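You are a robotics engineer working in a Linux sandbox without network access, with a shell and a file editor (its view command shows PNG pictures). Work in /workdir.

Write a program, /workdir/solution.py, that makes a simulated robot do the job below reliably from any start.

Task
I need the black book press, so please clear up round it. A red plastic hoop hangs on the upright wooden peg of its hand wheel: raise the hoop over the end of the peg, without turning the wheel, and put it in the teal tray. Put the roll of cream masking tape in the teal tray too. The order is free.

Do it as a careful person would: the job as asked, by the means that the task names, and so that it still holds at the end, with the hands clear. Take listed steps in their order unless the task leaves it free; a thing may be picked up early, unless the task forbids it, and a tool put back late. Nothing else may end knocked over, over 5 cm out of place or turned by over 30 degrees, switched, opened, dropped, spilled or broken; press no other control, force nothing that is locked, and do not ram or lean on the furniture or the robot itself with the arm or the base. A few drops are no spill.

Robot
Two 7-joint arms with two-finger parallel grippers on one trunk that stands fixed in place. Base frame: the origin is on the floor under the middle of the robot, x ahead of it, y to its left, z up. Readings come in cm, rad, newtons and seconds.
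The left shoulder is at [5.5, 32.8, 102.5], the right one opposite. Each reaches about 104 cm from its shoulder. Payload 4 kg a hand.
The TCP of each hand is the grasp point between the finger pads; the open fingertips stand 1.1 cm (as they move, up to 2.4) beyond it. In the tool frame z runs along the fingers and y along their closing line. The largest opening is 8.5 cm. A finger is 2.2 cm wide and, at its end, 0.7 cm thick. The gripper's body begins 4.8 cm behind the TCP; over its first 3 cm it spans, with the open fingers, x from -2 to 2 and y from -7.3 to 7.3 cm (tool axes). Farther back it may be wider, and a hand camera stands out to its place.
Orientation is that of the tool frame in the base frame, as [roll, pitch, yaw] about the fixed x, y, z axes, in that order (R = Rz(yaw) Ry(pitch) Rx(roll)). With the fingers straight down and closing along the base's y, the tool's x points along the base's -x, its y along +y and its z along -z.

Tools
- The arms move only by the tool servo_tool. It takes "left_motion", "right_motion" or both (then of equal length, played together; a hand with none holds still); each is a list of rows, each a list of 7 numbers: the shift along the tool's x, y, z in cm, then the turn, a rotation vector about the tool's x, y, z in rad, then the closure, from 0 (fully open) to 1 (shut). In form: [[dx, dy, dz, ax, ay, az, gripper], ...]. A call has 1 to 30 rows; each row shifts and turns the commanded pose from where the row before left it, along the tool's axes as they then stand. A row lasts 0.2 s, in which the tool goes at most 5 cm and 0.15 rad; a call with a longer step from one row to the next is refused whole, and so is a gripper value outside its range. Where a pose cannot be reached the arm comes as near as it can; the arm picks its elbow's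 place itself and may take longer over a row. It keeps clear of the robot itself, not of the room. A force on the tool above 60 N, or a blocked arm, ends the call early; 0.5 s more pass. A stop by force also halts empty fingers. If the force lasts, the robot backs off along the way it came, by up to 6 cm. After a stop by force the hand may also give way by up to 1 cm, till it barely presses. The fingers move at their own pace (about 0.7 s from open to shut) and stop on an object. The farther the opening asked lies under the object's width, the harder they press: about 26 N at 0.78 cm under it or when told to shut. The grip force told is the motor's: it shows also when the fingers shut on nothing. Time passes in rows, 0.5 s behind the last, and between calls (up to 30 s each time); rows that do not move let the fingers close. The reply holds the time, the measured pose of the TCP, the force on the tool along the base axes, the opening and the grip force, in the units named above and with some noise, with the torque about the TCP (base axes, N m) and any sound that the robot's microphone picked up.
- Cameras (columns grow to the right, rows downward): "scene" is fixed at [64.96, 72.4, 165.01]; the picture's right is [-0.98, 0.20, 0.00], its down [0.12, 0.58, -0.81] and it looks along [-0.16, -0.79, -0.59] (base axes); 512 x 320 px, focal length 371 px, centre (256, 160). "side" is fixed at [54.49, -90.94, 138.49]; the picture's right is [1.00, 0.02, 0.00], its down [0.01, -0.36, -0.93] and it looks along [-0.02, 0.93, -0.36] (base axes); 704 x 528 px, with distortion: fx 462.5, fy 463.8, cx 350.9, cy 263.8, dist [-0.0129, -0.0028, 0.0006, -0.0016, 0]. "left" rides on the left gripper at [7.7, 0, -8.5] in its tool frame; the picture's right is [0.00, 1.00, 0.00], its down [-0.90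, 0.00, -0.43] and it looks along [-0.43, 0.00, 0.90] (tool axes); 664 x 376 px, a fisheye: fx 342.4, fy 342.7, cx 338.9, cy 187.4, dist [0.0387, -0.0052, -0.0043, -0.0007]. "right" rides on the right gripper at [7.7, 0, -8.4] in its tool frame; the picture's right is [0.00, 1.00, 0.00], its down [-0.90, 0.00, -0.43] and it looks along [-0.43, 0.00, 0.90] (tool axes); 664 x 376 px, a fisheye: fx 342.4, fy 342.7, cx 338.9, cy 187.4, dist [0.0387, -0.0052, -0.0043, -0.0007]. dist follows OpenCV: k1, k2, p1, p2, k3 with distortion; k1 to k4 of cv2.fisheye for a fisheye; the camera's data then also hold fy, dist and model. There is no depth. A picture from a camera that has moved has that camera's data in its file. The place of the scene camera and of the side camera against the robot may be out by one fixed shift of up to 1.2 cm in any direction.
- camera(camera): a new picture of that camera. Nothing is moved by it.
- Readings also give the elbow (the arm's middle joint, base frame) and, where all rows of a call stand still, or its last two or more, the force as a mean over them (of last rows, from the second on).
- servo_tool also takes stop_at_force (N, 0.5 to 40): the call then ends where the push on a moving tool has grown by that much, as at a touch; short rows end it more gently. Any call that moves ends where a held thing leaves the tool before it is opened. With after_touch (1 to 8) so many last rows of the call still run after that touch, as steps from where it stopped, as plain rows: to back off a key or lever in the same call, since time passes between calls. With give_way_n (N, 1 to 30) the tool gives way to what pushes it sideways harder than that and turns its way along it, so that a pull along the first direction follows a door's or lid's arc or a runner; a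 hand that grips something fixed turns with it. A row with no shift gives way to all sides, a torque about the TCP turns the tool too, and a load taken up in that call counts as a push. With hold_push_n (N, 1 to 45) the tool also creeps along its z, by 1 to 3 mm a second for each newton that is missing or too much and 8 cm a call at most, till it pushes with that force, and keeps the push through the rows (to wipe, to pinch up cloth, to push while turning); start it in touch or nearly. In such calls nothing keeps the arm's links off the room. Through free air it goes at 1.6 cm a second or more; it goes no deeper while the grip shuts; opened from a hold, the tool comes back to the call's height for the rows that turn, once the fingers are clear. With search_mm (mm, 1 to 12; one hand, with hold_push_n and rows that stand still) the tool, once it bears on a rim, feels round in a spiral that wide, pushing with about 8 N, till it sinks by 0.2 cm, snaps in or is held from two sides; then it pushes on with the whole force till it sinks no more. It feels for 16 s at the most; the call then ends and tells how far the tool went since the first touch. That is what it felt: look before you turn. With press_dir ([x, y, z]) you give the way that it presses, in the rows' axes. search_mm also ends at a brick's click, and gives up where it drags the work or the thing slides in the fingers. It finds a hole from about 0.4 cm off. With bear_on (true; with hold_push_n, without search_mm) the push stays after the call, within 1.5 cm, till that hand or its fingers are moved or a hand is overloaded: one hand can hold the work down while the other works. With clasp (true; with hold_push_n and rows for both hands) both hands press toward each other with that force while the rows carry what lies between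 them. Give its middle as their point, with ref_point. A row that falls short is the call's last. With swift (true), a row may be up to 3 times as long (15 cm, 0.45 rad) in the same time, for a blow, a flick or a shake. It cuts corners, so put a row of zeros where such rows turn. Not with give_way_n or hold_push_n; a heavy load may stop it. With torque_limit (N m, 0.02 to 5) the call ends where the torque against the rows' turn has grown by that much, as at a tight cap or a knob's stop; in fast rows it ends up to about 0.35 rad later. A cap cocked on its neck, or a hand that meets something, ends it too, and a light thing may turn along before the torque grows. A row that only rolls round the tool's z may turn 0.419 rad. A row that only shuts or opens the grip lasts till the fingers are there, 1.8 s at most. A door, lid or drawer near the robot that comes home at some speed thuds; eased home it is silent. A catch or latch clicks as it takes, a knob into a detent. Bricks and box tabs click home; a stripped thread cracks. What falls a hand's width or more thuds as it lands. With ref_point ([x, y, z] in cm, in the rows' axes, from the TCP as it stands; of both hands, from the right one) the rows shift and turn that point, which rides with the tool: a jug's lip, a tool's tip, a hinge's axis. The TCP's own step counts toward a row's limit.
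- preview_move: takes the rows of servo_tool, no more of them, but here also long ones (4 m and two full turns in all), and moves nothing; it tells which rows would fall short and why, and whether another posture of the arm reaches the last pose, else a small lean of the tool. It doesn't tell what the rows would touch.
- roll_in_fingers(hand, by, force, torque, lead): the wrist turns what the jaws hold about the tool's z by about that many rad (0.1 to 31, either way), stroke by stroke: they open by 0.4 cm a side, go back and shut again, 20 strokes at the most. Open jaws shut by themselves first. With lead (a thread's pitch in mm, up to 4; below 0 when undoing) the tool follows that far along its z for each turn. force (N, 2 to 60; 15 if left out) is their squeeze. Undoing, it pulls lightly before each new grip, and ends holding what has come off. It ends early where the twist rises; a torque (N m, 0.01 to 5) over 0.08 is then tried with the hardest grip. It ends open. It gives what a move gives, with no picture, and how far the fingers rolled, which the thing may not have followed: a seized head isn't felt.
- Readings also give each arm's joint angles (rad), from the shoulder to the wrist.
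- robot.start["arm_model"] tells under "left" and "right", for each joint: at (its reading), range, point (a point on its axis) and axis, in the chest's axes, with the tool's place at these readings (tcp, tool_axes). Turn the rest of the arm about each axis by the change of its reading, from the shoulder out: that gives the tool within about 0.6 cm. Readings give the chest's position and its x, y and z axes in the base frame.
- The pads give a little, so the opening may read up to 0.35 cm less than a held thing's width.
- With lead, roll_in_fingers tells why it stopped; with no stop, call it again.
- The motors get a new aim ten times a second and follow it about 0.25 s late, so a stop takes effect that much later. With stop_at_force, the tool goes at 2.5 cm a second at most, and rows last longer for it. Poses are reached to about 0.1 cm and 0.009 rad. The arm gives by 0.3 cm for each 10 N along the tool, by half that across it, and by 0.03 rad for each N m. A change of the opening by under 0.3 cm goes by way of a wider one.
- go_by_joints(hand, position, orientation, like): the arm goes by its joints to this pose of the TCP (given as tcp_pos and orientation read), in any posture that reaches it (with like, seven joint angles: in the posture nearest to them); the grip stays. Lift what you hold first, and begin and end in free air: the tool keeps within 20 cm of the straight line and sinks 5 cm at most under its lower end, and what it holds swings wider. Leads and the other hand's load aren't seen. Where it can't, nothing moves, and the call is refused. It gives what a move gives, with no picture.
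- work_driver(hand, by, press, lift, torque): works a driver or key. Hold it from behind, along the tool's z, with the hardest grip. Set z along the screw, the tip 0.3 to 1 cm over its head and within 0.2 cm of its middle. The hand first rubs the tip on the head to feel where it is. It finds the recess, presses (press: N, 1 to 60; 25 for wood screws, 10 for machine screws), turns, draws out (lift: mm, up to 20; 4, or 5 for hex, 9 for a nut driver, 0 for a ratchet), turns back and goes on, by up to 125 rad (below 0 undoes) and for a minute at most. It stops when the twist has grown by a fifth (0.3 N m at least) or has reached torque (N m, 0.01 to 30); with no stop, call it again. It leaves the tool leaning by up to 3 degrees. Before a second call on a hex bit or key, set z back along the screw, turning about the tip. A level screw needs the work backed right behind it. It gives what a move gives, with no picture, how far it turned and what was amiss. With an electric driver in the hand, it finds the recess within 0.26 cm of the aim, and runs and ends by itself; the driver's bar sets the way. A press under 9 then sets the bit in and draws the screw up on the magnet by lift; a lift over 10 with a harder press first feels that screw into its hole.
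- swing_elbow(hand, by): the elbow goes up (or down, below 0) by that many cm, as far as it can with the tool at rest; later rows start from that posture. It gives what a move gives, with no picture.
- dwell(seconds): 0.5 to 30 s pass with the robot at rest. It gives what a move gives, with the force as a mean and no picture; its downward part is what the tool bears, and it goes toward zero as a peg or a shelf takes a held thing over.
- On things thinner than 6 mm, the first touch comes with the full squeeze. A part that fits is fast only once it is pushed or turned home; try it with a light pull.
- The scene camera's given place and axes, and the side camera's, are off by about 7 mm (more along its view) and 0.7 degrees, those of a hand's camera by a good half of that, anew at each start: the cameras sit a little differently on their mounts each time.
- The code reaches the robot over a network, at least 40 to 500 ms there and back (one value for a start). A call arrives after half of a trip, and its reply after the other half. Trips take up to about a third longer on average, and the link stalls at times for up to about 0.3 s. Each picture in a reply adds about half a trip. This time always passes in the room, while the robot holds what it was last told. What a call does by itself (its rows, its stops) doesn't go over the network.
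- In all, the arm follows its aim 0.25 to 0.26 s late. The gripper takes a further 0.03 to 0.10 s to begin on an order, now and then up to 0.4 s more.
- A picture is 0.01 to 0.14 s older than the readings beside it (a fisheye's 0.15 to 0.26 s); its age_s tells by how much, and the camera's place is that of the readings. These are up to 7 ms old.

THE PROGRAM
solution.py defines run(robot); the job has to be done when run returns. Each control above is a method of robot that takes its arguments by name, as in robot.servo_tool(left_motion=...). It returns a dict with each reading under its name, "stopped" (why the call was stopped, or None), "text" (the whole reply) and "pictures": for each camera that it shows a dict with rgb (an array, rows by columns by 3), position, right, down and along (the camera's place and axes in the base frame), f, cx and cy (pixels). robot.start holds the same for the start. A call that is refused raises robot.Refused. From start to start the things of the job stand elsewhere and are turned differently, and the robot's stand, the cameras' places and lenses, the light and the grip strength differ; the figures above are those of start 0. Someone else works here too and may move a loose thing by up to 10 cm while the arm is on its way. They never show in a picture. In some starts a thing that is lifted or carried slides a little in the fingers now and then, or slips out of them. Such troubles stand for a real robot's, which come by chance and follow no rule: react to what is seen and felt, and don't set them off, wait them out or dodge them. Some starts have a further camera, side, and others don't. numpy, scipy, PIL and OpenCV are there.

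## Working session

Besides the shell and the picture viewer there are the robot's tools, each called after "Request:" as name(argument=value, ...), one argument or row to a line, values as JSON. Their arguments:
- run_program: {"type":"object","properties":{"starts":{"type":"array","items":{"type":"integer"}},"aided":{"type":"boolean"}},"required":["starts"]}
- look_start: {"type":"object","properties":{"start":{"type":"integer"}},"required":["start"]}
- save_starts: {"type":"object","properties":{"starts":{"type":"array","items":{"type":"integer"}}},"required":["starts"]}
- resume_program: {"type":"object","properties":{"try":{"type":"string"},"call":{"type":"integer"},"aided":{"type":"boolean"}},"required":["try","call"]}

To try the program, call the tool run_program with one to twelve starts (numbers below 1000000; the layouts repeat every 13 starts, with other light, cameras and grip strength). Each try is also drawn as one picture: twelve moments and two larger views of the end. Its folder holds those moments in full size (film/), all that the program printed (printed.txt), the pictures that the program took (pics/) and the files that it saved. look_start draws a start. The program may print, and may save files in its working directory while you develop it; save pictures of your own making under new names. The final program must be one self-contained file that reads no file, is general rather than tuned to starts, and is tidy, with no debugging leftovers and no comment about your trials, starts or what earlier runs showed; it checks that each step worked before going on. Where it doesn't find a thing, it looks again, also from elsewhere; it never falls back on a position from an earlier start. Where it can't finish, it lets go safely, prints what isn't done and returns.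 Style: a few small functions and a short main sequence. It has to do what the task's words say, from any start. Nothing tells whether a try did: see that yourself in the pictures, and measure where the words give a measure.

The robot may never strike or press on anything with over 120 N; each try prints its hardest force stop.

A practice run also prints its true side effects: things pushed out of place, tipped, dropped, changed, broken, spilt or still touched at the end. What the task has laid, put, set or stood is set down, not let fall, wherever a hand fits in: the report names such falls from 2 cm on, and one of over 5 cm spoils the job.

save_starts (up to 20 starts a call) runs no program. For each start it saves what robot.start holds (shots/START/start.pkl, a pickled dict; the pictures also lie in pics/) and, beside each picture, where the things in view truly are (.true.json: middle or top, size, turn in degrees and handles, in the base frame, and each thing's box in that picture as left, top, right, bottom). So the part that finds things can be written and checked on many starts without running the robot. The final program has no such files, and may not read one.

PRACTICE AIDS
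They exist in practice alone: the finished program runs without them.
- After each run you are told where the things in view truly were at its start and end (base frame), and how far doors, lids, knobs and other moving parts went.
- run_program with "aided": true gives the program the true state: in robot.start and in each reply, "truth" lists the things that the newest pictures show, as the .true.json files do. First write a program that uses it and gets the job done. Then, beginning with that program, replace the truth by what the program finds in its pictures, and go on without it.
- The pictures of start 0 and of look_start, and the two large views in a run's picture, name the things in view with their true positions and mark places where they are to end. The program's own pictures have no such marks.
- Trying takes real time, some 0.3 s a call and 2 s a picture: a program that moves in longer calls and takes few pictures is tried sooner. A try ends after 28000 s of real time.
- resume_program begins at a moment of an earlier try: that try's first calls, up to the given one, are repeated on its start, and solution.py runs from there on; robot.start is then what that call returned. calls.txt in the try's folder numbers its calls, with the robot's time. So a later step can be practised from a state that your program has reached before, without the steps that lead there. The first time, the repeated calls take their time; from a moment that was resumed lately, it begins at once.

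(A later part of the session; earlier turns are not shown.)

```bash
cd /workdir && ls -la . dev runs && cat dev/build.sh && cat dev/part_see.py
```

```text
.:
total 60
drwxr-xr-x  7 agent agent  4096 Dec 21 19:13 .
drwxr-xr-x 22 root  root   4096 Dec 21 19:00 ..
drwxr-xr-x  2 agent agent  4096 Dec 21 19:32 dev
drwxr-xr-x  2 agent agent  4096 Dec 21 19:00 pics
drwxr-xr-x 12 agent agent  4096 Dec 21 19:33 runs
drwxr-xr-x 22 agent agent  4096 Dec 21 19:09 shots
-rw-r--r--  1 agent agent 32375 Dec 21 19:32 solution.py
drwxr-xr-x  3 agent agent  4096 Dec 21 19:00 start0

dev:
total 5728
drwxr-xr-x 2 agent agent    4096 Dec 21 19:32 .
drwxr-xr-x 7 agent agent    4096 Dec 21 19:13 ..
-rwxr-xr-x 1 agent agent     222 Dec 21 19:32 build.sh
-rw-r--r-- 1 agent agent    1227 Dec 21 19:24 cam.py
-rw-r--r-- 1 agent agent     583 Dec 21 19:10 crop.py
-rw-r--r-- 1 agent agent 1061617 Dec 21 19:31 m1.png
-rw-r--r-- 1 agent agent 2935074 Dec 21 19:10 m2.png
-rw-r--r-- 1 agent agent 1707389 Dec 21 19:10 m3.png
-rw-r--r-- 1 agent agent   29815 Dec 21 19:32 main.py
-rw-r--r-- 1 agent agent     739 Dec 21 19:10 mont.py
-rw-r--r-- 1 agent agent   17713 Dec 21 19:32 part_act.py
-rw-r--r-- 1 agent agent    1765 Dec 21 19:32 part_map.py
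-rw-r--r-- 1 agent agent   10337 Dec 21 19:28 part_see.py
-rw-r--r-- 1 agent agent     859 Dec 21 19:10 summ.py
-rw-r--r-- 1 agent agent    1747 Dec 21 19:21 survey_prog.py
-rw-r--r-- 1 agent agent     265 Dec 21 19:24 t1.py
-rw-r--r-- 1 agent agent     959 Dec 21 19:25 t2.py
-rw-r--r-- 1 agent agent     999 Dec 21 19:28 t3.py
-rw-r--r-- 1 agent agent     860 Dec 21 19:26 t4.py
-rw-r--r-- 1 agent agent    1778 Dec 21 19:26 t5.py
-rw-r--r-- 1 agent agent    1355 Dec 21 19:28 t6.py
-rw-r--r-- 1 agent agent     733 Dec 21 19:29 t7.py
-rw-r--r-- 1 agent agent     829 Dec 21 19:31 t8.py
-rw-r--r-- 1 agent agent    2560 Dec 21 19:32 tail.py
-rw-r--r-- 1 agent agent    5717 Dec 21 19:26 vis.py
-rw-r--r-- 1 agent agent    5717 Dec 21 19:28 vis_old.py

runs:
total 48
drwxr-xr-x 12 agent agent 4096 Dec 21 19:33 .
drwxr-xr-x  7 agent agent 4096 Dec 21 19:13 ..
drwxr-xr-x  4 agent agent 4096 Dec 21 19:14 002_start0
drwxr-xr-x  4 agent agent 4096 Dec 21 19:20 003_start2
drwxr-xr-x  4 agent agent 4096 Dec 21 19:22 004_start0
drwxr-xr-x  4 agent agent 4096 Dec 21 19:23 004_start1
drwxr-xr-x  4 agent agent 4096 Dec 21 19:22 004_start11
drwxr-xr-x  4 agent agent 4096 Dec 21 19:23 004_start12
drwxr-xr-x  4 agent agent 4096 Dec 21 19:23 004_start3
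drwxr-xr-x  4 agent agent 4096 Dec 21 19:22 004_start4
drwxr-xr-x  4 agent agent 4096 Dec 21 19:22 004_start9
drwxr-xr-x  4 agent agent 4096 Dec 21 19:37 005_start0
#!/bin/sh
cd /workdir
cat dev/part_see.py dev/part_map.py dev/part_act.py > dev/main.py
if [ "$1" = clean ]; then cp dev/main.py solution.py; else cat dev/main.py dev/tail.py > solution.py; fi
python3 -c "import solution"
"""Clears the red hoop and the masking tape from round the book press into the teal tray.

Lengths are in cm, angles in rad, and a pose is a 4 x 4 matrix in the base frame.
"""
from collections import namedtuple

import cv2
import numpy as np
from scipy import ndimage
from scipy.spatial.transform import Rotation

UP = np.array([0.0, 0.0, 1.0])
TRAY_HALF, TRAY_INSIDE = np.array([10.0, 5.5]), np.array([9.4, 4.9])
TRAY_HEIGHT, TRAY_FLOOR = 3.5, 0.4
PEG_LIFT = 13.5
FINGERTIP = 2.4  # how far the nearly shut fingertips stand beyond the TCP
AREA = np.array([[44.0, -72.0], [100.0, 72.0]])  # the part of the room that the arms can work in
CELL = 0.4
CELLS = np.stack(np.meshgrid(*(np.arange(*ends, CELL) for ends in AREA.T), indexing="ij"), -1)


class Setback(Exception):
    """A step did not work out; the scene has to be looked at anew."""


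# Geometry

def unit(v):
    return v / (np.linalg.norm(v, axis=-1, keepdims=True) + 1e-12)


def make_pose(place=(0, 0, 0), turn=(0, 0, 0)):
    """Poses from places and rotation vectors, which are broadcast against each other."""
    place, turn = np.broadcast_arrays(np.asarray(place, float), np.asarray(turn, float))
    pose = np.tile(np.eye(4), place.shape[:-1] + (1, 1))
    pose[..., :3, :3] = Rotation.from_rotvec(turn.reshape(-1, 3).copy()).as_matrix().reshape(place.shape + (3,))
    pose[..., :3, 3] = place
    return pose


def apply(pose, points):
    return np.asarray(points, float) @ np.swapaxes(pose[..., :3, :3], -1, -2) + pose[..., None, :3, 3]


def local(pose, points):
    return (points - pose[:3, 3]) @ pose[:3, :3]


def at_height(xy, z):
    return np.concatenate([xy, np.full(np.shape(xy)[:-1] + (1,), z)], -1)


def circle(count):
    angles = np.linspace(0, 2 * np.pi, count, endpoint=False)
    return at_height(np.c_[np.cos(angles), np.sin(angles)], 0)


# Shapes. An outline is a set of curves with the thing on their left, as seen from `eye`.

def hoop_outline(eye):
    spokes = circle(72)
    core = 3.72 * spokes
    side = 0.56 * unit(np.cross(core - eye, np.cross(UP, spokes)))
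    return np.array([core + side, (core - side)[::-1]])


def tape_outline(eye):
    return np.array([4.1 * circle(72), 3.06 * circle(72)[::-1]]) + UP


def tray_rim(count, grown=0.0):
    edge = np.clip(circle(count)[:, :2] * [14, 9.5], -TRAY_HALF, TRAY_HALF)
    core = np.clip(edge, 1.25 - TRAY_HALF, TRAY_HALF - 1.25)
    return at_height(core + (1.25 + grown) * unit(edge - core), 0)


def tray_outline(eye):
    rim, foot = tray_rim(120), tray_rim(120, -0.2)
    wall_in_view = np.sum((rim - foot) * (eye - rim), 1) > 0
    return np.where(wall_in_view[:, None], foot, rim + TRAY_HEIGHT * UP)[None]


def finger_outline(eye):
    edges = [([1.1, 4.95, 0.5], [1.1, 4.95, 1.0]), ([1.1, 4.85, 1.1], [1.1, 4.35, 1.1]),
             ([0.8, 4.25, 1.1], [-0.8, 4.25, 1.1]), ([-1.1, 4.25, 0.6], [-1.1, 4.25, -1.9])]
    lines = np.array([np.linspace(a, b, 10) for a, b in edges])
    return np.concatenate([lines, lines[:, ::-1] * [1, -1, 1]])


def ring_probes(radius, reach, z):
    spokes = circle(16)
    return np.array([[radius * spokes] * 2, [(radius - reach) * spokes, (radius + reach) * spokes]]).reshape(2, -1, 3) + z * UP


# layer: where it stands out; probes: points on it, and points just beside it; freedom: of its pose in a fit
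Shape = namedtuple("Shape", "name layer contrast outline probes freedom radius outer half_height",
                   defaults=(0, 0, 0))
HOOP = Shape("hoop", "red", 0.3, hoop_outline, ring_probes(3.72, 1.2, 0), (1, 1, 1, 0.3, 0.3, 0), 3.72, 4.4, 0.6)
TAPE = Shape("tape roll", "light", 0.1, tape_outline, ring_probes(3.6, 1.15, 1), (1, 1, 1, 0.3, 0.3, 0), 3.6, 4.2, 1.0)
TRAY = Shape("tray", "teal", 0.2, tray_outline, np.array([tray_rim(24, -1.3), tray_rim(24, 1.5)]) + 2.5 * UP,
             (1, 1, 1, 0, 0, 0.3))
FINGERS = Shape("fingers", "dark", 0.25, finger_outline, None, (1, 1, 1, 0, 0, 0))


# Seeing

class View:
    """A hand camera's picture. `shift` corrects the camera's given place, along its own axes."""

    def __init__(self, picture, shift=(0, 0, 0)):
        self.axes = Rotation.from_matrix([picture[k] for k in ("right", "down", "along")]).as_matrix()
        self.eye = picture["position"] + np.asarray(shift) @ self.axes
        self.focal = np.array([picture["f"], picture.get("fy", picture["f"])])
        self.centre = np.array([picture["cx"], picture["cy"]])
        self.angles = np.linspace(0, 1.3, 600)
        if picture.get("model") == "fisheye":
            self.radii = self.angles * np.polyval([*picture["dist"][::-1], 1], self.angles ** 2)
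        else:
            k1, k2 = picture.get("dist", (0, 0))[:2]
            self.radii = np.tan(self.angles) * np.polyval([k2, k1, 1], np.tan(np.minimum(self.angles, 0.9)) ** 2)
        rgb = cv2.GaussianBlur(picture["rgb"].astype(np.float32), (0, 0), 0.7)
        rgb /= np.percentile(rgb[..., 1], 75) + 1
        r, g, b = cv2.split(rgb)
        light = (r + g + b) / 3
        self.layers = {"rgb": rgb, "light": light, "dark": -light, "red": r - g - abs(g - b), "teal": (g + b) / 2 - r}

    def project(self, points):
        q = (points - self.eye) @ self.axes.T
        radius = np.interp(np.arctan2(np.hypot(q[..., 0], q[..., 1]), q[..., 2]), self.angles, self.radii)
        return self.centre + self.focal * unit(q[..., :2]) * radius[..., None]

    def rays(self, pixels):
        q = (pixels - self.centre) / self.focal
        angle = np.interp(np.linalg.norm(q, axis=-1), self.radii, self.angles)[..., None]
        return np.concatenate([unit(q) * np.sin(angle), np.cos(angle)], -1) @ self.axes

    def sample(self, layer, pixels):
        """The layer's values at these pixels, NaN outside the picture."""
        image = self.layers[layer]
        planes = [ndimage.map_coordinates(plane, [pixels[..., 1], pixels[..., 0]], order=1, cval=np.nan)
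                  for plane in cv2.split(image)]
        return planes[0] if image.ndim == 2 else np.stack(planes, -1)


def find_edges(view, shape, curves, reach):
    """The strongest edges within `reach` pixels of the curves: their pixels, and normals that are 0 if none."""
    pixels = view.project(curves)
    normals = unit(np.gradient(pixels, axis=1))[..., ::-1].reshape(-1, 2) * [-1, 1]
    pixels = pixels.reshape(-1, 2)
    steps = np.arange(-reach - 1.5, reach + 1.6, 0.25)
    profile = view.sample(shape.layer, pixels[:, None] + steps[:, None] * normals[:, None])
    fall, steps = np.nan_to_num(profile[:, :-8] - profile[:, 8:]), steps[4:-4]
    peak = np.argmax(fall * (1 - 0.4 * (steps / reach) ** 2), 1)
    around = np.clip(peak[:, None] + np.arange(-4, 5), 0, len(steps) - 1)
    weight = np.maximum(np.take_along_axis(fall, around, 1), 1e-4) ** 4
    offset = (steps[around] * weight).sum(1) / weight.sum(1)
    found = (fall.max(1) > 0.3 * shape.contrast) & (abs(offset) < reach)
    return pixels + offset[:, None] * normals, normals * found[:, None]


def fit(view, shape, pose, reaches=(0.7, 0.5, 0.3, 0.2, 0.15)):
    """Draws the shape's outline onto the picture's edges. Gives the pose and the share of outline borne out."""
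    scale = view.focal[0] / np.linalg.norm(pose[:3, 3] - view.eye)
    freedom = np.diag(shape.freedom)
    nudges = make_pose(1e-3 * freedom[:, :3], 1e-3 * freedom[:, 3:])
    for reach in np.maximum(np.multiply(reaches, scale), 2):
        points = shape.outline(local(pose, view.eye))
        edges, normals = find_edges(view, shape, apply(pose, points), reach)

        def misses(poses):
            return np.sum((view.project(apply(poses, points.reshape(-1, 3))) - edges) * normals, -1)

        for _ in range(3):
            miss = misses(pose)
            slope = (misses(pose @ nudges) - miss) * 1e3
            weighted = slope / (1 + (3 * miss / reach) ** 2)
            step = -freedom @ np.linalg.solve(weighted @ slope.T + 10 * np.eye(6), weighted @ miss)
            pose = pose @ make_pose(step[:3], step[3:])
    return pose, np.mean(normals.any(1) & (abs(misses(pose)) < 0.6 * reach))


def best_fit(view, shape, guesses, tries=4):
    """Fits the shape from the likeliest few of many guesses."""
    on, beside = (view.sample(shape.layer, view.project(apply(guesses, probes))) for probes in shape.probes)
    scores = np.nan_to_num(np.clip((on - beside) / shape.contrast, -1, 1)).mean(1)
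    fits = [(None, 0.0)]
    while len(fits) <= tries and scores.max(initial=0) > 0.25:
        guess = guesses[np.argmax(scores)]
        fits.append(fit(view, shape, guess))
        scores[np.linalg.norm(guesses[:, :3, 2:] - guess[:3, 2:], axis=1) @ [5, 1] < 2.5] = 0
    return max(fits, key=lambda found: found[1])


def hoop_guesses(view, bench):
    """Rings of all slants, as far off as each red patch's size tells."""
    patches, _ = cv2.findContours(np.uint8(view.layers["red"] > 0.42), cv2.RETR_EXTERNAL, cv2.CHAIN_APPROX_NONE)
    slants = np.concatenate([[[0, 0, 0]]] + [slant * circle(12) for slant in (0.35, 0.7)])
    guesses = [np.zeros((0, 4, 4))]
    for patch in (p for p in patches if len(p) > 60):
        rays = view.rays(cv2.convexHull(patch)[:, 0])
        spans = np.linalg.norm(rays[:, None] - rays, axis=-1)
        middle = unit(rays[list(np.unravel_index(spans.argmax(), spans.shape))].sum(0))
        centre = view.eye + middle * 2 * HOOP.outer / spans.max()
        if bench - 8 < centre[2] < bench + 40:
            places = centre + np.random.default_rng(0).normal(0, 0.7, (60, 1, 3))
            guesses.append(make_pose(places, slants).reshape(-1, 4, 4))
    return np.concatenate(guesses)


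def tape_guesses(view, bench):
    places = np.concatenate([at_height(CELLS.reshape(-1, 2), bench + z) for z in (1.2, 3.2)])
    middle, rim = (view.sample("light", view.project(places + [0, y, 1])) for y in (2.4, 3.6))
    return make_pose(places[rim - middle > 0.02])


def tray_guesses(view, bench):
    places = at_height(CELLS[::2, ::2].reshape(-1, 2), bench)
    teal = np.nanmax([view.sample("teal", view.project(places + 2 * UP + 3 * way)) for way in circle(4)] + [0 * places[:, 0]], 0)
    return make_pose(places[teal > 0.15][:, None], np.outer(np.arange(0, np.pi, 0.15), UP)).reshape(-1, 4, 4)


def locate(view, shape, bench):
    guesses = {HOOP.name: hoop_guesses, TAPE.name: tape_guesses, TRAY.name: tray_guesses}[shape.name]
    return best_fit(view, shape, guesses(view, bench))
```

```bash
cd /workdir && cat dev/part_map.py && cat dev/tail.py
```

```text
Bench = namedtuple("Bench", "height front to_clutter to_machine")


def signed_distance(mask):
    return CELL * (ndimage.distance_transform_edt(~mask) - ndimage.distance_transform_edt(mask))


def look_up(grid, points):
    return ndimage.map_coordinates(grid, np.moveaxis((points[..., :2] - AREA[0]) / CELL, -1, 0), order=1, mode="nearest")


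def map_bench(views, height, rings):
    """The bench's front edge, and how far each cell is from clutter (the rings apart) and from the machines."""
    bare, vivid = np.zeros((2,) + CELLS.shape[:2], bool)
    floor_votes = np.zeros(len(CELLS))
    for view in views:
        top = np.nan_to_num(view.sample("rgb", view.project(at_height(CELLS, height)))) + 0.01
        light = top.mean(-1)
        tint = top / light[..., None]
        smooth = ndimage.gaussian_gradient_magnitude(np.log(light), 0.8) < 0.035
        patches, _ = ndimage.label(ndimage.binary_opening(smooth & (light > 0.6) & (np.ptp(tint, axis=-1) < 0.45), iterations=2))
        plain = (patches > 0) & (np.bincount(patches.ravel())[patches] * CELL ** 2 > 300)
        bare |= plain
        vivid |= (np.ptp(tint, axis=-1) > 0.65) & (light > 0.25)
        warmth, rear = tint[..., 0] - tint[..., 1], plain & (CELLS[..., 0] > 58)
        if rear.any():
            floor_votes += np.sum(plain * np.sign(warmth - np.median(warmth[rear]) - 0.025), 1)
    for ring in rings:
        bare |= np.linalg.norm(CELLS - ring[:2, 3], axis=-1) < 5.5
    bulky = ndimage.binary_opening(~bare & ~ndimage.binary_dilation(vivid, iterations=3), np.ones((33, 13)))
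    machines = np.logical_or.accumulate(bulky, 0) & ~bare
    front = CELLS[np.argmax(np.cumsum(floor_votes)), 0, 0]
    return Bench(height, front, signed_distance(~bare), signed_distance(machines))


# ---- development logging only
import pickle as _pickle, traceback as _tb
np.set_printoptions(suppress=True, precision=2, linewidth=200)
_run, _LOG, _ST = run, [], {}

def _say(*a):
    print(f"[{len(_LOG)}]", *a)

class _Spy:
    def __init__(self, robot):
        self._r, self.start, self.Refused = robot, robot.start, robot.Refused
        _ST.update({k: v for k, v in robot.start.items() if k not in ('pictures', 'text')})
    def __getattr__(self, name):
        def call(**kw):
            r = getattr(self._r, name)(**kw)
            _ST.update({k: v for k, v in r.items() if k not in ('pictures', 'text')})
            _LOG.append(dict(call=name, args=kw, state=dict(_ST), pictures=r.get('pictures', {}), text=r.get('text')))
            if r.get('stopped'): _say('STOPPED', r['stopped'])
            return r
        return call

def _truth(name):
    for t in _ST.get('truth', []):
        if name.split()[0] in t['name'] and 'centre' in t:
            return np.array(t['centre']) - (1.75 * UP if name == 'tray' else 0), t['tilt']

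def _show(shape, pose, support):
    if pose is None: return f"{shape.name}: none"
    t = _truth(shape.name)
    return f"{shape.name}: {support:.2f} at {pose[:3,3]} tilt {np.degrees(np.arccos(min(1,pose[2,2]))):.0f}" + (f" err {pose[:3,3]-t[0]} truetilt {t[1]}" if t else "")

def _wrap(name, after):
    f = globals()[name]
    def g(*a, **k):
        r = f(*a, **k); after(r, *a); return r
    globals()[name] = g

import inspect as _inspect
def _caller(): return [f.function for f in _inspect.stack(0)[3:7]]
_wrap('best_fit', lambda r, view, shape, *a: None if 'sighting' in _caller() else _say(_show(shape, *r)))
_wrap('sighting', lambda r, views, shape, *a: _say('survey', len(views), _show(shape, r, 1)))
_wrap('plan_pick', lambda p, ring, scene, hands, places, *a: _say(f'plan {p.cost:.1f} {p.hand.side} tcp {p.pose[:3,3]} z {p.pose[:3,2]} x {p.pose[:3,0]} places {places[:,:3,3].round(1).tolist()} front {scene.bench.front:.1f}'))
_wrap('held_grip', lambda g, hand, view, ring, old: _say(f'  gap {hand.gap} tips in ring {apply(g, [FINGERTIP*UP])[0]} z {g[:3,2]}'))
_creep = Hand.creep
def _c(self, goal, *a, **k):
    r = _creep(self, goal, *a, **k); _say(f"creep {self.side} to {goal[:3,3]} short {r:.2f} F {_ST[self.side+'_force']} q {np.array(_ST[self.side+'_joint angles'])} spin {self.spin(goal):.2f}"); return r
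Hand.creep = _c

def run(robot):
    try:
        _run(_Spy(robot))
    except Exception:
        print(_tb.format_exc())
    finally:
        _pickle.dump(_LOG, open('log.pkl', 'wb'))
```

```bash
cd /workdir && cat dev/part_act.py
```

```text
# Moving

def opening(gap):
    return 1 - gap / 8.5


class Hand:
    def __init__(self, robot, side):
        self.robot, self.side, self.sign = robot, side, 1 if side == "left" else -1
        model = robot.start["arm_model"][side]
        chain = np.array([*model["point"][1::2], model["tcp"]])
        self.shoulder = chain[0] + robot.start["chest position"]
        self.upper_arm, self.forearm, self.palm = np.linalg.norm(np.diff(chain, axis=0), axis=1)
        self.camera_shift = np.zeros(3)
        self.read(robot.start)
        self.closure = 1.0 if robot.start[side + "_grasp_force"] > 5 else max(0.0, opening(self.gap))

    def read(self, reply):
        turn = Rotation.from_euler("xyz", reply[self.side + "_orientation"]).as_rotvec()
        self.pose = make_pose(reply[self.side + "_tcp_pos"], turn)
        self.gap = reply[self.side + "_finger_gap"]

    def look(self):
        return View(self.robot.camera(camera=self.side)["pictures"][self.side], self.camera_shift)

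    def posture(self, place, pointing):
        """With the elbow up: the reach to spare, the wrist's bend, and the tool's x with the last joint centred."""
        to_wrist = place - self.palm * pointing - self.shoulder
        span = np.linalg.norm(to_wrist, axis=-1, keepdims=True)
        along = to_wrist / span
        cosine = np.minimum((self.forearm ** 2 + span ** 2 - self.upper_arm ** 2) / (2 * self.forearm * span), 1)
        forearm = cosine * along - np.sqrt(1 - cosine ** 2) * unit(UP - along * along[..., 2:])
        bend = np.sum(forearm * pointing, -1, keepdims=True)
        return self.upper_arm + self.forearm - span[..., 0], np.arccos(bend[..., 0]), unit(forearm - bend * pointing)

    def spin(self, poses):
        centred = self.posture(poses[..., :3, 3], poses[..., :3, 2])[2]
        return np.arctan2(-np.sum(centred * poses[..., :3, 1], -1), np.sum(centred * poses[..., :3, 0], -1))

    def path(self, goal, via=(), pace=2.5):
        """Eased poses along straight lines to the goal; the last joint does not pass its end."""
        corners = np.array([self.pose[:3, 3], *via, goal[:3, 3]])
        run = np.r_[0, np.cumsum(np.linalg.norm(np.diff(corners, axis=0), axis=1) + 1e-6)]
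        ends = np.array([self.pose, goal])
        spins = self.spin(ends)
        turn = np.linalg.norm(ends[1, :3, 2] - ends[0, :3, 2]) + abs(spins[1] - spins[0])
        share = np.linspace(0, 1, 3 + int(max(run[-1] / pace, turn / 0.08)))[:, None]
        share = share ** 2 * (3 - 2 * share)
        place = np.array([np.interp(share[:, 0] * run[-1], run, axis) for axis in corners.T]).T
        z = unit(ends[0, :3, 2] * (1 - share) + ends[1, :3, 2] * share)
        x = self.posture(place, z)[2]
        poses = make_pose(place)
        poses[:, :3, :3] = np.stack([x, np.cross(z, x), z], -1)
        return poses @ make_pose(turn=(spins[0] * (1 - share) + spins[1] * share) * UP)

    def play(self, poses, **options):
        """Follows the poses. Gives the reason if the robot stopped early."""
        steps = np.linalg.inv(poses[:-1]) @ poses[1:]
        rows = np.c_[steps[:, :3, 3], Rotation.from_matrix(steps[:, :3, :3]).as_rotvec(), [self.closure] * len(steps)]
        for first in range(0, len(rows), 30):
            reply = self.robot.servo_tool(**{self.side + "_motion": rows[first:first + 30].tolist()}, **options)
            self.read(reply)
            if reply["stopped"]:
                return reply["stopped"]
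        return None

    def move(self, goal, via=()):
        stopped = self.play(self.path(goal, via))
        if stopped or np.linalg.norm(self.pose[:3, 3] - goal[:3, 3]) > 2:
            raise Setback(f"the {self.side} hand did not get where it was to go ({stopped})")

    def creep(self, goal, force=6):
        """Goes slowly and stops at a touch. Gives how far it stayed short."""
        self.play(self.path(goal, pace=0.6), stop_at_force=force)
        return np.linalg.norm(self.pose[:3, 3] - goal[:3, 3])

    def set_fingers(self, closure):
        self.closure = closure
        self.play(np.array([self.pose] * 4))

    def lookout(self, y, tilt, x=53):
        """A pose high over the bench's edge, with the fingers tilted forward and the camera above them."""
        return make_pose([x, self.sign * y, 120], [0, -tilt, 0]) @ make_pose(turn=[np.pi, 0, 0])

    def rest_pose(self):
        return self.lookout(42, 0.45, x=45)

    def get_ready(self):
        """Takes a posture with all joints far from their ends, and sets the camera's place by the fingers in view."""
        rest = self.rest_pose()
        self.read(self.robot.go_by_joints(hand=self.side, position=rest[:3, 3].tolist(), like=[0, 0, 0, 1.6, 0, 1.1, 0],
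                                          orientation=Rotation.from_matrix(rest[:3, :3]).as_euler("xyz").tolist()))
        self.set_fingers(0.0)
        view = self.look()
        seen, support = fit(view, FINGERS, self.pose, (1.0, 0.5, 0.25, 0.12, 0.08))
        if support > 0.5:
            self.camera_shift = view.axes @ (self.pose[:3, 3] - seen[:3, 3])


# Choosing grips and routes

HULL = np.array([[x, side * y, z] for side in (-1, 1) for x, y, z in
                 [(2, 4, -3), (-2, 4, -3), (2, 6.4, -8), (-2, 6.4, -8), (8.6, 1.5, -8), (10.3, 1.5, -11), (9.5, 4.5, -14.5),
                  (-5.7, 1.5, -8.5), (0, 4.7, -16), (4.7, 0, -24), (-4.7, 0, -24), (0, 5, -24)]])
FINGER_BACKS = np.array([[x, y, FINGERTIP - rise] for x in (-1.1, 0, 1.1) for y, rise in ((0.7, 0), (1.2, 2.7))])
PICK_GAP, RELEASE_GAP = 2.6, 1.9
HOPELESS = 100.0


def lack(value, wanted):
    return np.maximum(wanted - value, 0) ** 2


def crowding(poses, bench):
    points = apply(poses, HULL)
    height = points[..., 2] - bench.height
    return np.sum(lack(look_up(bench.to_machine, points), 1.0) * (height < 30) + 3 * lack(height, 4.8), -1)


def awkwardness(hand, poses, bench):
    """How badly these poses of the tool suit the arm and the machines around: 0 is at ease."""
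    spare, bend, _ = hand.posture(poses[..., :3, 3], poses[..., :3, 2])
    spin = abs(hand.spin(poses))
    return (0.3 * lack(spare, 4) + 300 * lack(spare, 1.5) + 3000 * lack(1.9 - bend, 0) + 20 * lack(bend, 0.4)
            + 0.1 * spin ** 2 + 1000 * lack(2.5 - spin, 0) + crowding(poses, bench))


def finger_squeeze(poses, gap, scene, ring):
    """How short of room the two fingers are at these poses."""
    half = FINGER_BACKS + [0, gap / 2, 0]
    points = apply(poses, np.r_[half, half * [1, -1, 1]])
    to_wall = np.min(TRAY_INSIDE - abs(local(scene.tray, points)[..., :2]), -1)
    room = np.where(to_wall > -0.6, to_wall, np.maximum(look_up(scene.bench.to_clutter, points), -0.4))
    for other, pose in scene.others(ring):
        beside = np.linalg.norm(points[..., :2] - pose[:2, 3], axis=-1) - other.outer
        room = np.minimum(room, np.maximum(beside, points[..., 2] - pose[2, 3] - other.half_height))
    return 20 * np.sum(lack(room, 0.4) * (points[..., 2] < scene.bench.height + 4.5), -1)


def grips(ring, hanging):
    """Poses of the tool, in the ring's frame, that pinch its wall at +x; and how much each is disliked."""
    found, dislike = [], []
    for tilt in np.radians([0, -10, 10, -20, 20]):
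        for lean in np.radians([0, 15] if ring is HOOP else [0]):
            for flip in (-0.5, 0.5):
                bite = 1.2 if hanging else ring.half_height - 0.35 - 0.9 * abs(tilt)
                at_wall = make_pose([ring.radius, 0, 0], [tilt, 0, 0]) @ make_pose(turn=[0, np.pi + lean, 0])
                found.append(at_wall @ make_pose((bite - FINGERTIP) * UP, flip * np.pi * UP))
                dislike.append(12 * tilt ** 2 + 12 * lean ** 2)
    return np.array(found), np.array(dislike)


TURNS = make_pose(turn=np.outer(np.linspace(0, 2 * np.pi, 60, endpoint=False), UP))


def tray_places(ring, scene):
    """Poses for the ring on the tray's floor: at either end, or in the room that the other ring leaves."""
    outermost = TRAY_INSIDE[0] - ring.outer
    places = [0.35 - outermost, outermost - 0.35]
    for other, pose in scene.others(ring):
        if scene.in_tray(other):
            along = local(scene.tray, pose[:3, 3])[0]
            innermost = min(other.outer + ring.outer - abs(along), outermost - 0.6)
            places = [-np.sign(along) * max((outermost + innermost) / 2, outermost - 0.7)]
    return scene.tray @ make_pose([[along, 0, TRAY_FLOOR + ring.half_height] for along in places])


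def relay_places(ring, scene, hands):
    """Poses for the ring on a bare spot of the bench that both hands reach."""
    bench = scene.bench
    cost = np.max([np.linalg.norm(CELLS - hand.shoulder[:2], axis=-1) for hand in hands], 0)
    cost += 5 * (lack(bench.to_clutter, 7) + lack(bench.to_machine, 8) + lack(CELLS[..., 0] - bench.front, 8))
    return make_pose([at_height(CELLS[np.unravel_index(cost.argmin(), cost.shape)], bench.height + ring.half_height)])


def set_down_options(hand, ring, grip, places, scene):
    """Poses of the tool that lay the ring held by `grip` on one of the places, and their costs."""
    poses = (places[:, None] @ TURNS @ grip).reshape(-1, 4, 4)
    lowest_tip = apply(poses, FINGER_BACKS * [1, 0, 1])[..., 2].min(-1)
    poses[:, 2, 3] += np.maximum(places[0, 2, 3] - ring.half_height + 0.15 - lowest_tip, 0)
    cost = awkwardness(hand, poses, scene.bench) + awkwardness(hand, raised(poses, 7), scene.bench) / 2
    for _, other in scene.others(ring):
        towards_other = np.linalg.norm(places[:, :2, 3] - other[:2, 3], axis=-1)
        cost += np.repeat(0.5 * (towards_other.max() - towards_other), len(TURNS))
    return poses, cost + finger_squeeze(poses, RELEASE_GAP, scene, ring)


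def raised(pose, height):
    return make_pose(height * UP) @ pose


def backed(pose, distance):
    return pose @ make_pose(-distance * UP)


Plan = namedtuple("Plan", "cost hand grip pose")


def plan_pick(ring, scene, hands, places):
    """The best hand and grip for taking the ring and laying it on one of the places."""
    plans = []
    hanging = scene.hangs(ring)
    for hand in hands:
        for grip, dislike in zip(*grips(ring, hanging)):
            poses = scene.rings[ring.name] @ TURNS @ grip
            cost = awkwardness(hand, poses, scene.bench) + awkwardness(hand, backed(poses, 8), scene.bench) / 2
            cost += finger_squeeze(poses, PICK_GAP, scene, ring)
            if hanging:
                cost += 2000 * (poses[:, 2, 3] - poses[:, 2, 3].min())
            total = dislike + cost.min() + set_down_options(hand, ring, grip, places, scene)[1].min()
            plans.append(Plan(total, hand, grip, poses[cost.argmin()]))
    return min(plans, key=lambda plan: plan.cost)


def travel(hand, goal, bench):
    """Goes straight to the goal, or by a lane in front of the machines where they are in the way."""
    start, end = hand.pose[:3, 3], goal[:3, 3]
    routes = [()] + [([min(start[0], lane), *start[1:]], [min(end[0], lane), *end[1:]]) for lane in range(70, 44, -3)]
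    costs = [crowding(hand.path(goal, via), bench).max() + 0.1 * rank for rank, via in enumerate(routes)]
    hand.move(goal, routes[np.argmin(costs)])


# The job

class Scene:
    """What the hands' cameras find from above the bench's edge."""
    LOOKOUTS = [(22, 0.87), (22, 0.44), (42, 0.87), (2, 0.7), (30, 1.2), (46, 0.5)]

    def __init__(self, hands, wanted):
        views, height, self.tray, self.rings = [], None, None, {}
        for count, (y, tilt) in enumerate(self.LOOKOUTS):
            for hand in hands:
                hand.closure = 0.0
                hand.move(hand.lookout(y if y > 20 or hand is hands[count % 2] else 42, tilt))
                views.append(hand.look())
            if count == 0:
                continue
            self.tray = sighting(views, TRAY, (86, 80, 92))
            if self.tray is not None:
                height = self.tray[2, 3]
                self.rings = {ring.name: sighting(views, ring, [height]) for ring in (HOOP, TAPE)}
                if self.rings[wanted.name] is not None:
                    break
        else:
            raise Setback("the tray is not to be seen" if self.tray is None else f"the {wanted.name} is not to be seen")
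        self.rings = {name: pose for name, pose in self.rings.items() if pose is not None}
        self.bench = map_bench(views, height, [pose for pose in self.rings.values() if pose[2, 3] < height + 5])

    def others(self, ring):
        return [(other, self.rings[other.name]) for other in (HOOP, TAPE) if other is not ring and other.name in self.rings]

    def hangs(self, ring):
        pose = self.rings[ring.name]
        return pose[2, 3] > self.bench.height + 18 and pose[2, 2] < 0.94

    def in_tray(self, ring):
        place = local(self.tray, self.rings[ring.name][:3, 3])
        return np.all(abs(place[:2]) < TRAY_INSIDE - 3.2) and place[2] < TRAY_HEIGHT


def sighting(views, shape, heights):
    """The pose from the picture that shows the shape best, or None."""
    for height in heights:
        found = [(pose, support, view) for view in views for pose, support in [locate(view, shape, height)] if support > 0.6]
        if found:
            return max(found, key=lambda f: f[1] - np.linalg.norm(f[0][:3, 3] - f[2].eye) / 100)[0]
    return None


def levelled(pose, bench):
    """A ring that lies all but flat on the bench lies flat."""
    if pose[2, 2] > 0.985 and pose[2, 3] < bench.height + 5:
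        return make_pose(pose[:3, 3])
    return pose


def facing(pose, point):
    """The ring's pose, turned about its own axis so that its x points at the point."""
    x, y, _ = local(pose, point)
    return pose @ make_pose(turn=np.arctan2(y, x) * UP)


def fingertips(pose):
    return apply(pose, [(FINGERTIP - 1) * UP])[0]


def held_grip(hand, view, ring, grip):
    """The grip as it is now: the ring may have slid or swung between the pads."""
    if not 0.5 < hand.gap < 2.2:
        raise Setback(f"the {ring.name} is not in the fingers")
    random = np.random.default_rng(0)
    pinch = make_pose([ring.radius, 0, 0])
    slides = make_pose(random.normal(0, [0.15, 0.5, 0.5], (3000, 3)), random.normal(0, [0.2, 0.25, 0.15], (3000, 3)))
    pose, support = best_fit(view, ring, hand.pose @ np.linalg.inv(grip) @ pinch @ slides @ np.linalg.inv(pinch))
    if support < 0.35:
        return grip
    return np.linalg.inv(facing(pose, fingertips(hand.pose))) @ hand.pose


def pick(plan, ring, scene):
    hand, planned = plan.hand, plan.pose @ np.linalg.inv(plan.grip)
    hand.closure = opening(PICK_GAP)
    travel(hand, backed(plan.pose, 8), scene.bench)
    seen, support = locate(hand.look(), ring, scene.bench.height)
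    if support < 0.5 or np.linalg.norm(seen[:3, 3] - planned[:3, 3]) > 2.5:
        raise Setback(f"the {ring.name} is no longer where it was")
    seen = levelled(seen, scene.bench)
    goal = facing(seen, seen[:3, 3] + planned[:3, 0]) @ plan.grip
    hand.move(backed(goal, 4))
    if hand.creep(goal) > 0.5:
        raise Setback(f"the fingers met something on their way to the {ring.name}")
    hand.set_fingers(1.0)
    if not 0.5 < hand.gap < 2.2:
        raise Setback(f"the fingers did not get hold of the {ring.name}")
    if seen[2, 3] > scene.bench.height + 18:
        lift_off_wheel(hand, seen, scene)
    else:
        hand.move(raised(hand.pose, 7))


def lift_off_wheel(hand, ring_pose, scene):
    """Eases the ring away from the peg that it leans on, raises it over the peg's end and draws it back."""
    uphill = -ring_pose[:3, 2] * [1, 1, 0]
    for shift in (0.85 * uphill + 0.8 * UP, (PEG_LIFT - 0.8) * UP):
        if hand.creep(make_pose(shift) @ hand.pose) > 1:
            raise Setback("the hoop caught on something on its way up")
    hand.move(make_pose([scene.bench.front + 6 - hand.pose[0, 3], 0, 0]) @ hand.pose)


def put(plan, ring, scene, find_places):
    hand, grip, view = plan.hand, plan.grip, plan.hand.look()
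    for height in (7, 7, 4):
        grip = held_grip(hand, view, ring, grip)
        poses, cost = set_down_options(hand, ring, grip, find_places(), scene)
        goal = poses[np.argmin(cost + 0.5 * abs(hand.spin(poses) - hand.spin(hand.pose)))]
        travel(hand, raised(goal, height), scene.bench)
        view = hand.look()
        tray, support = locate(view, TRAY, scene.bench.height)
        if support > 0.4:
            scene.tray = tray
    grip = held_grip(hand, view, ring, grip)
    poses, cost = set_down_options(hand, ring, grip, find_places(), scene)
    goal = poses[np.argmin(cost + 5 * abs(hand.spin(poses) - hand.spin(hand.pose)))]
    hand.move(raised(goal, 4))
    hand.creep(goal, 4)
    hand.set_fingers(opening(RELEASE_GAP))
    hand.creep(backed(hand.pose, 4))
    hand.move(raised(hand.pose, 5))
    hand.look()


def stow(ring, hands):
    scene = Scene(hands, ring)
    for pose in scene.rings.values():
        pose[:] = levelled(pose, scene.bench)

    def into_tray():
        return tray_places(ring, scene)

    def to_relay():
        return relay_places(ring, scene, hands)

    plan, target = plan_pick(ring, scene, hands, into_tray()), into_tray
    if plan.cost > 25:
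        relay = plan_pick(ring, scene, hands, to_relay())
        if relay.cost + 20 < plan.cost:
            plan, target = relay, to_relay
    for hand in hands:
        if hand is not plan.hand:
            hand.move(hand.rest_pose())
    pick(plan, ring, scene)
    put(plan, ring, scene, target)
    travel(plan.hand, plan.hand.lookout(22, 0.44), scene.bench)
    return target is into_tray


def run(robot):
    hands = [Hand(robot, "left"), Hand(robot, "right")]
    for hand in hands:
        hand.get_ready()
    for ring in (HOOP, TAPE):
        for _ in range(2):
            if stow(ring, hands):
                break
```

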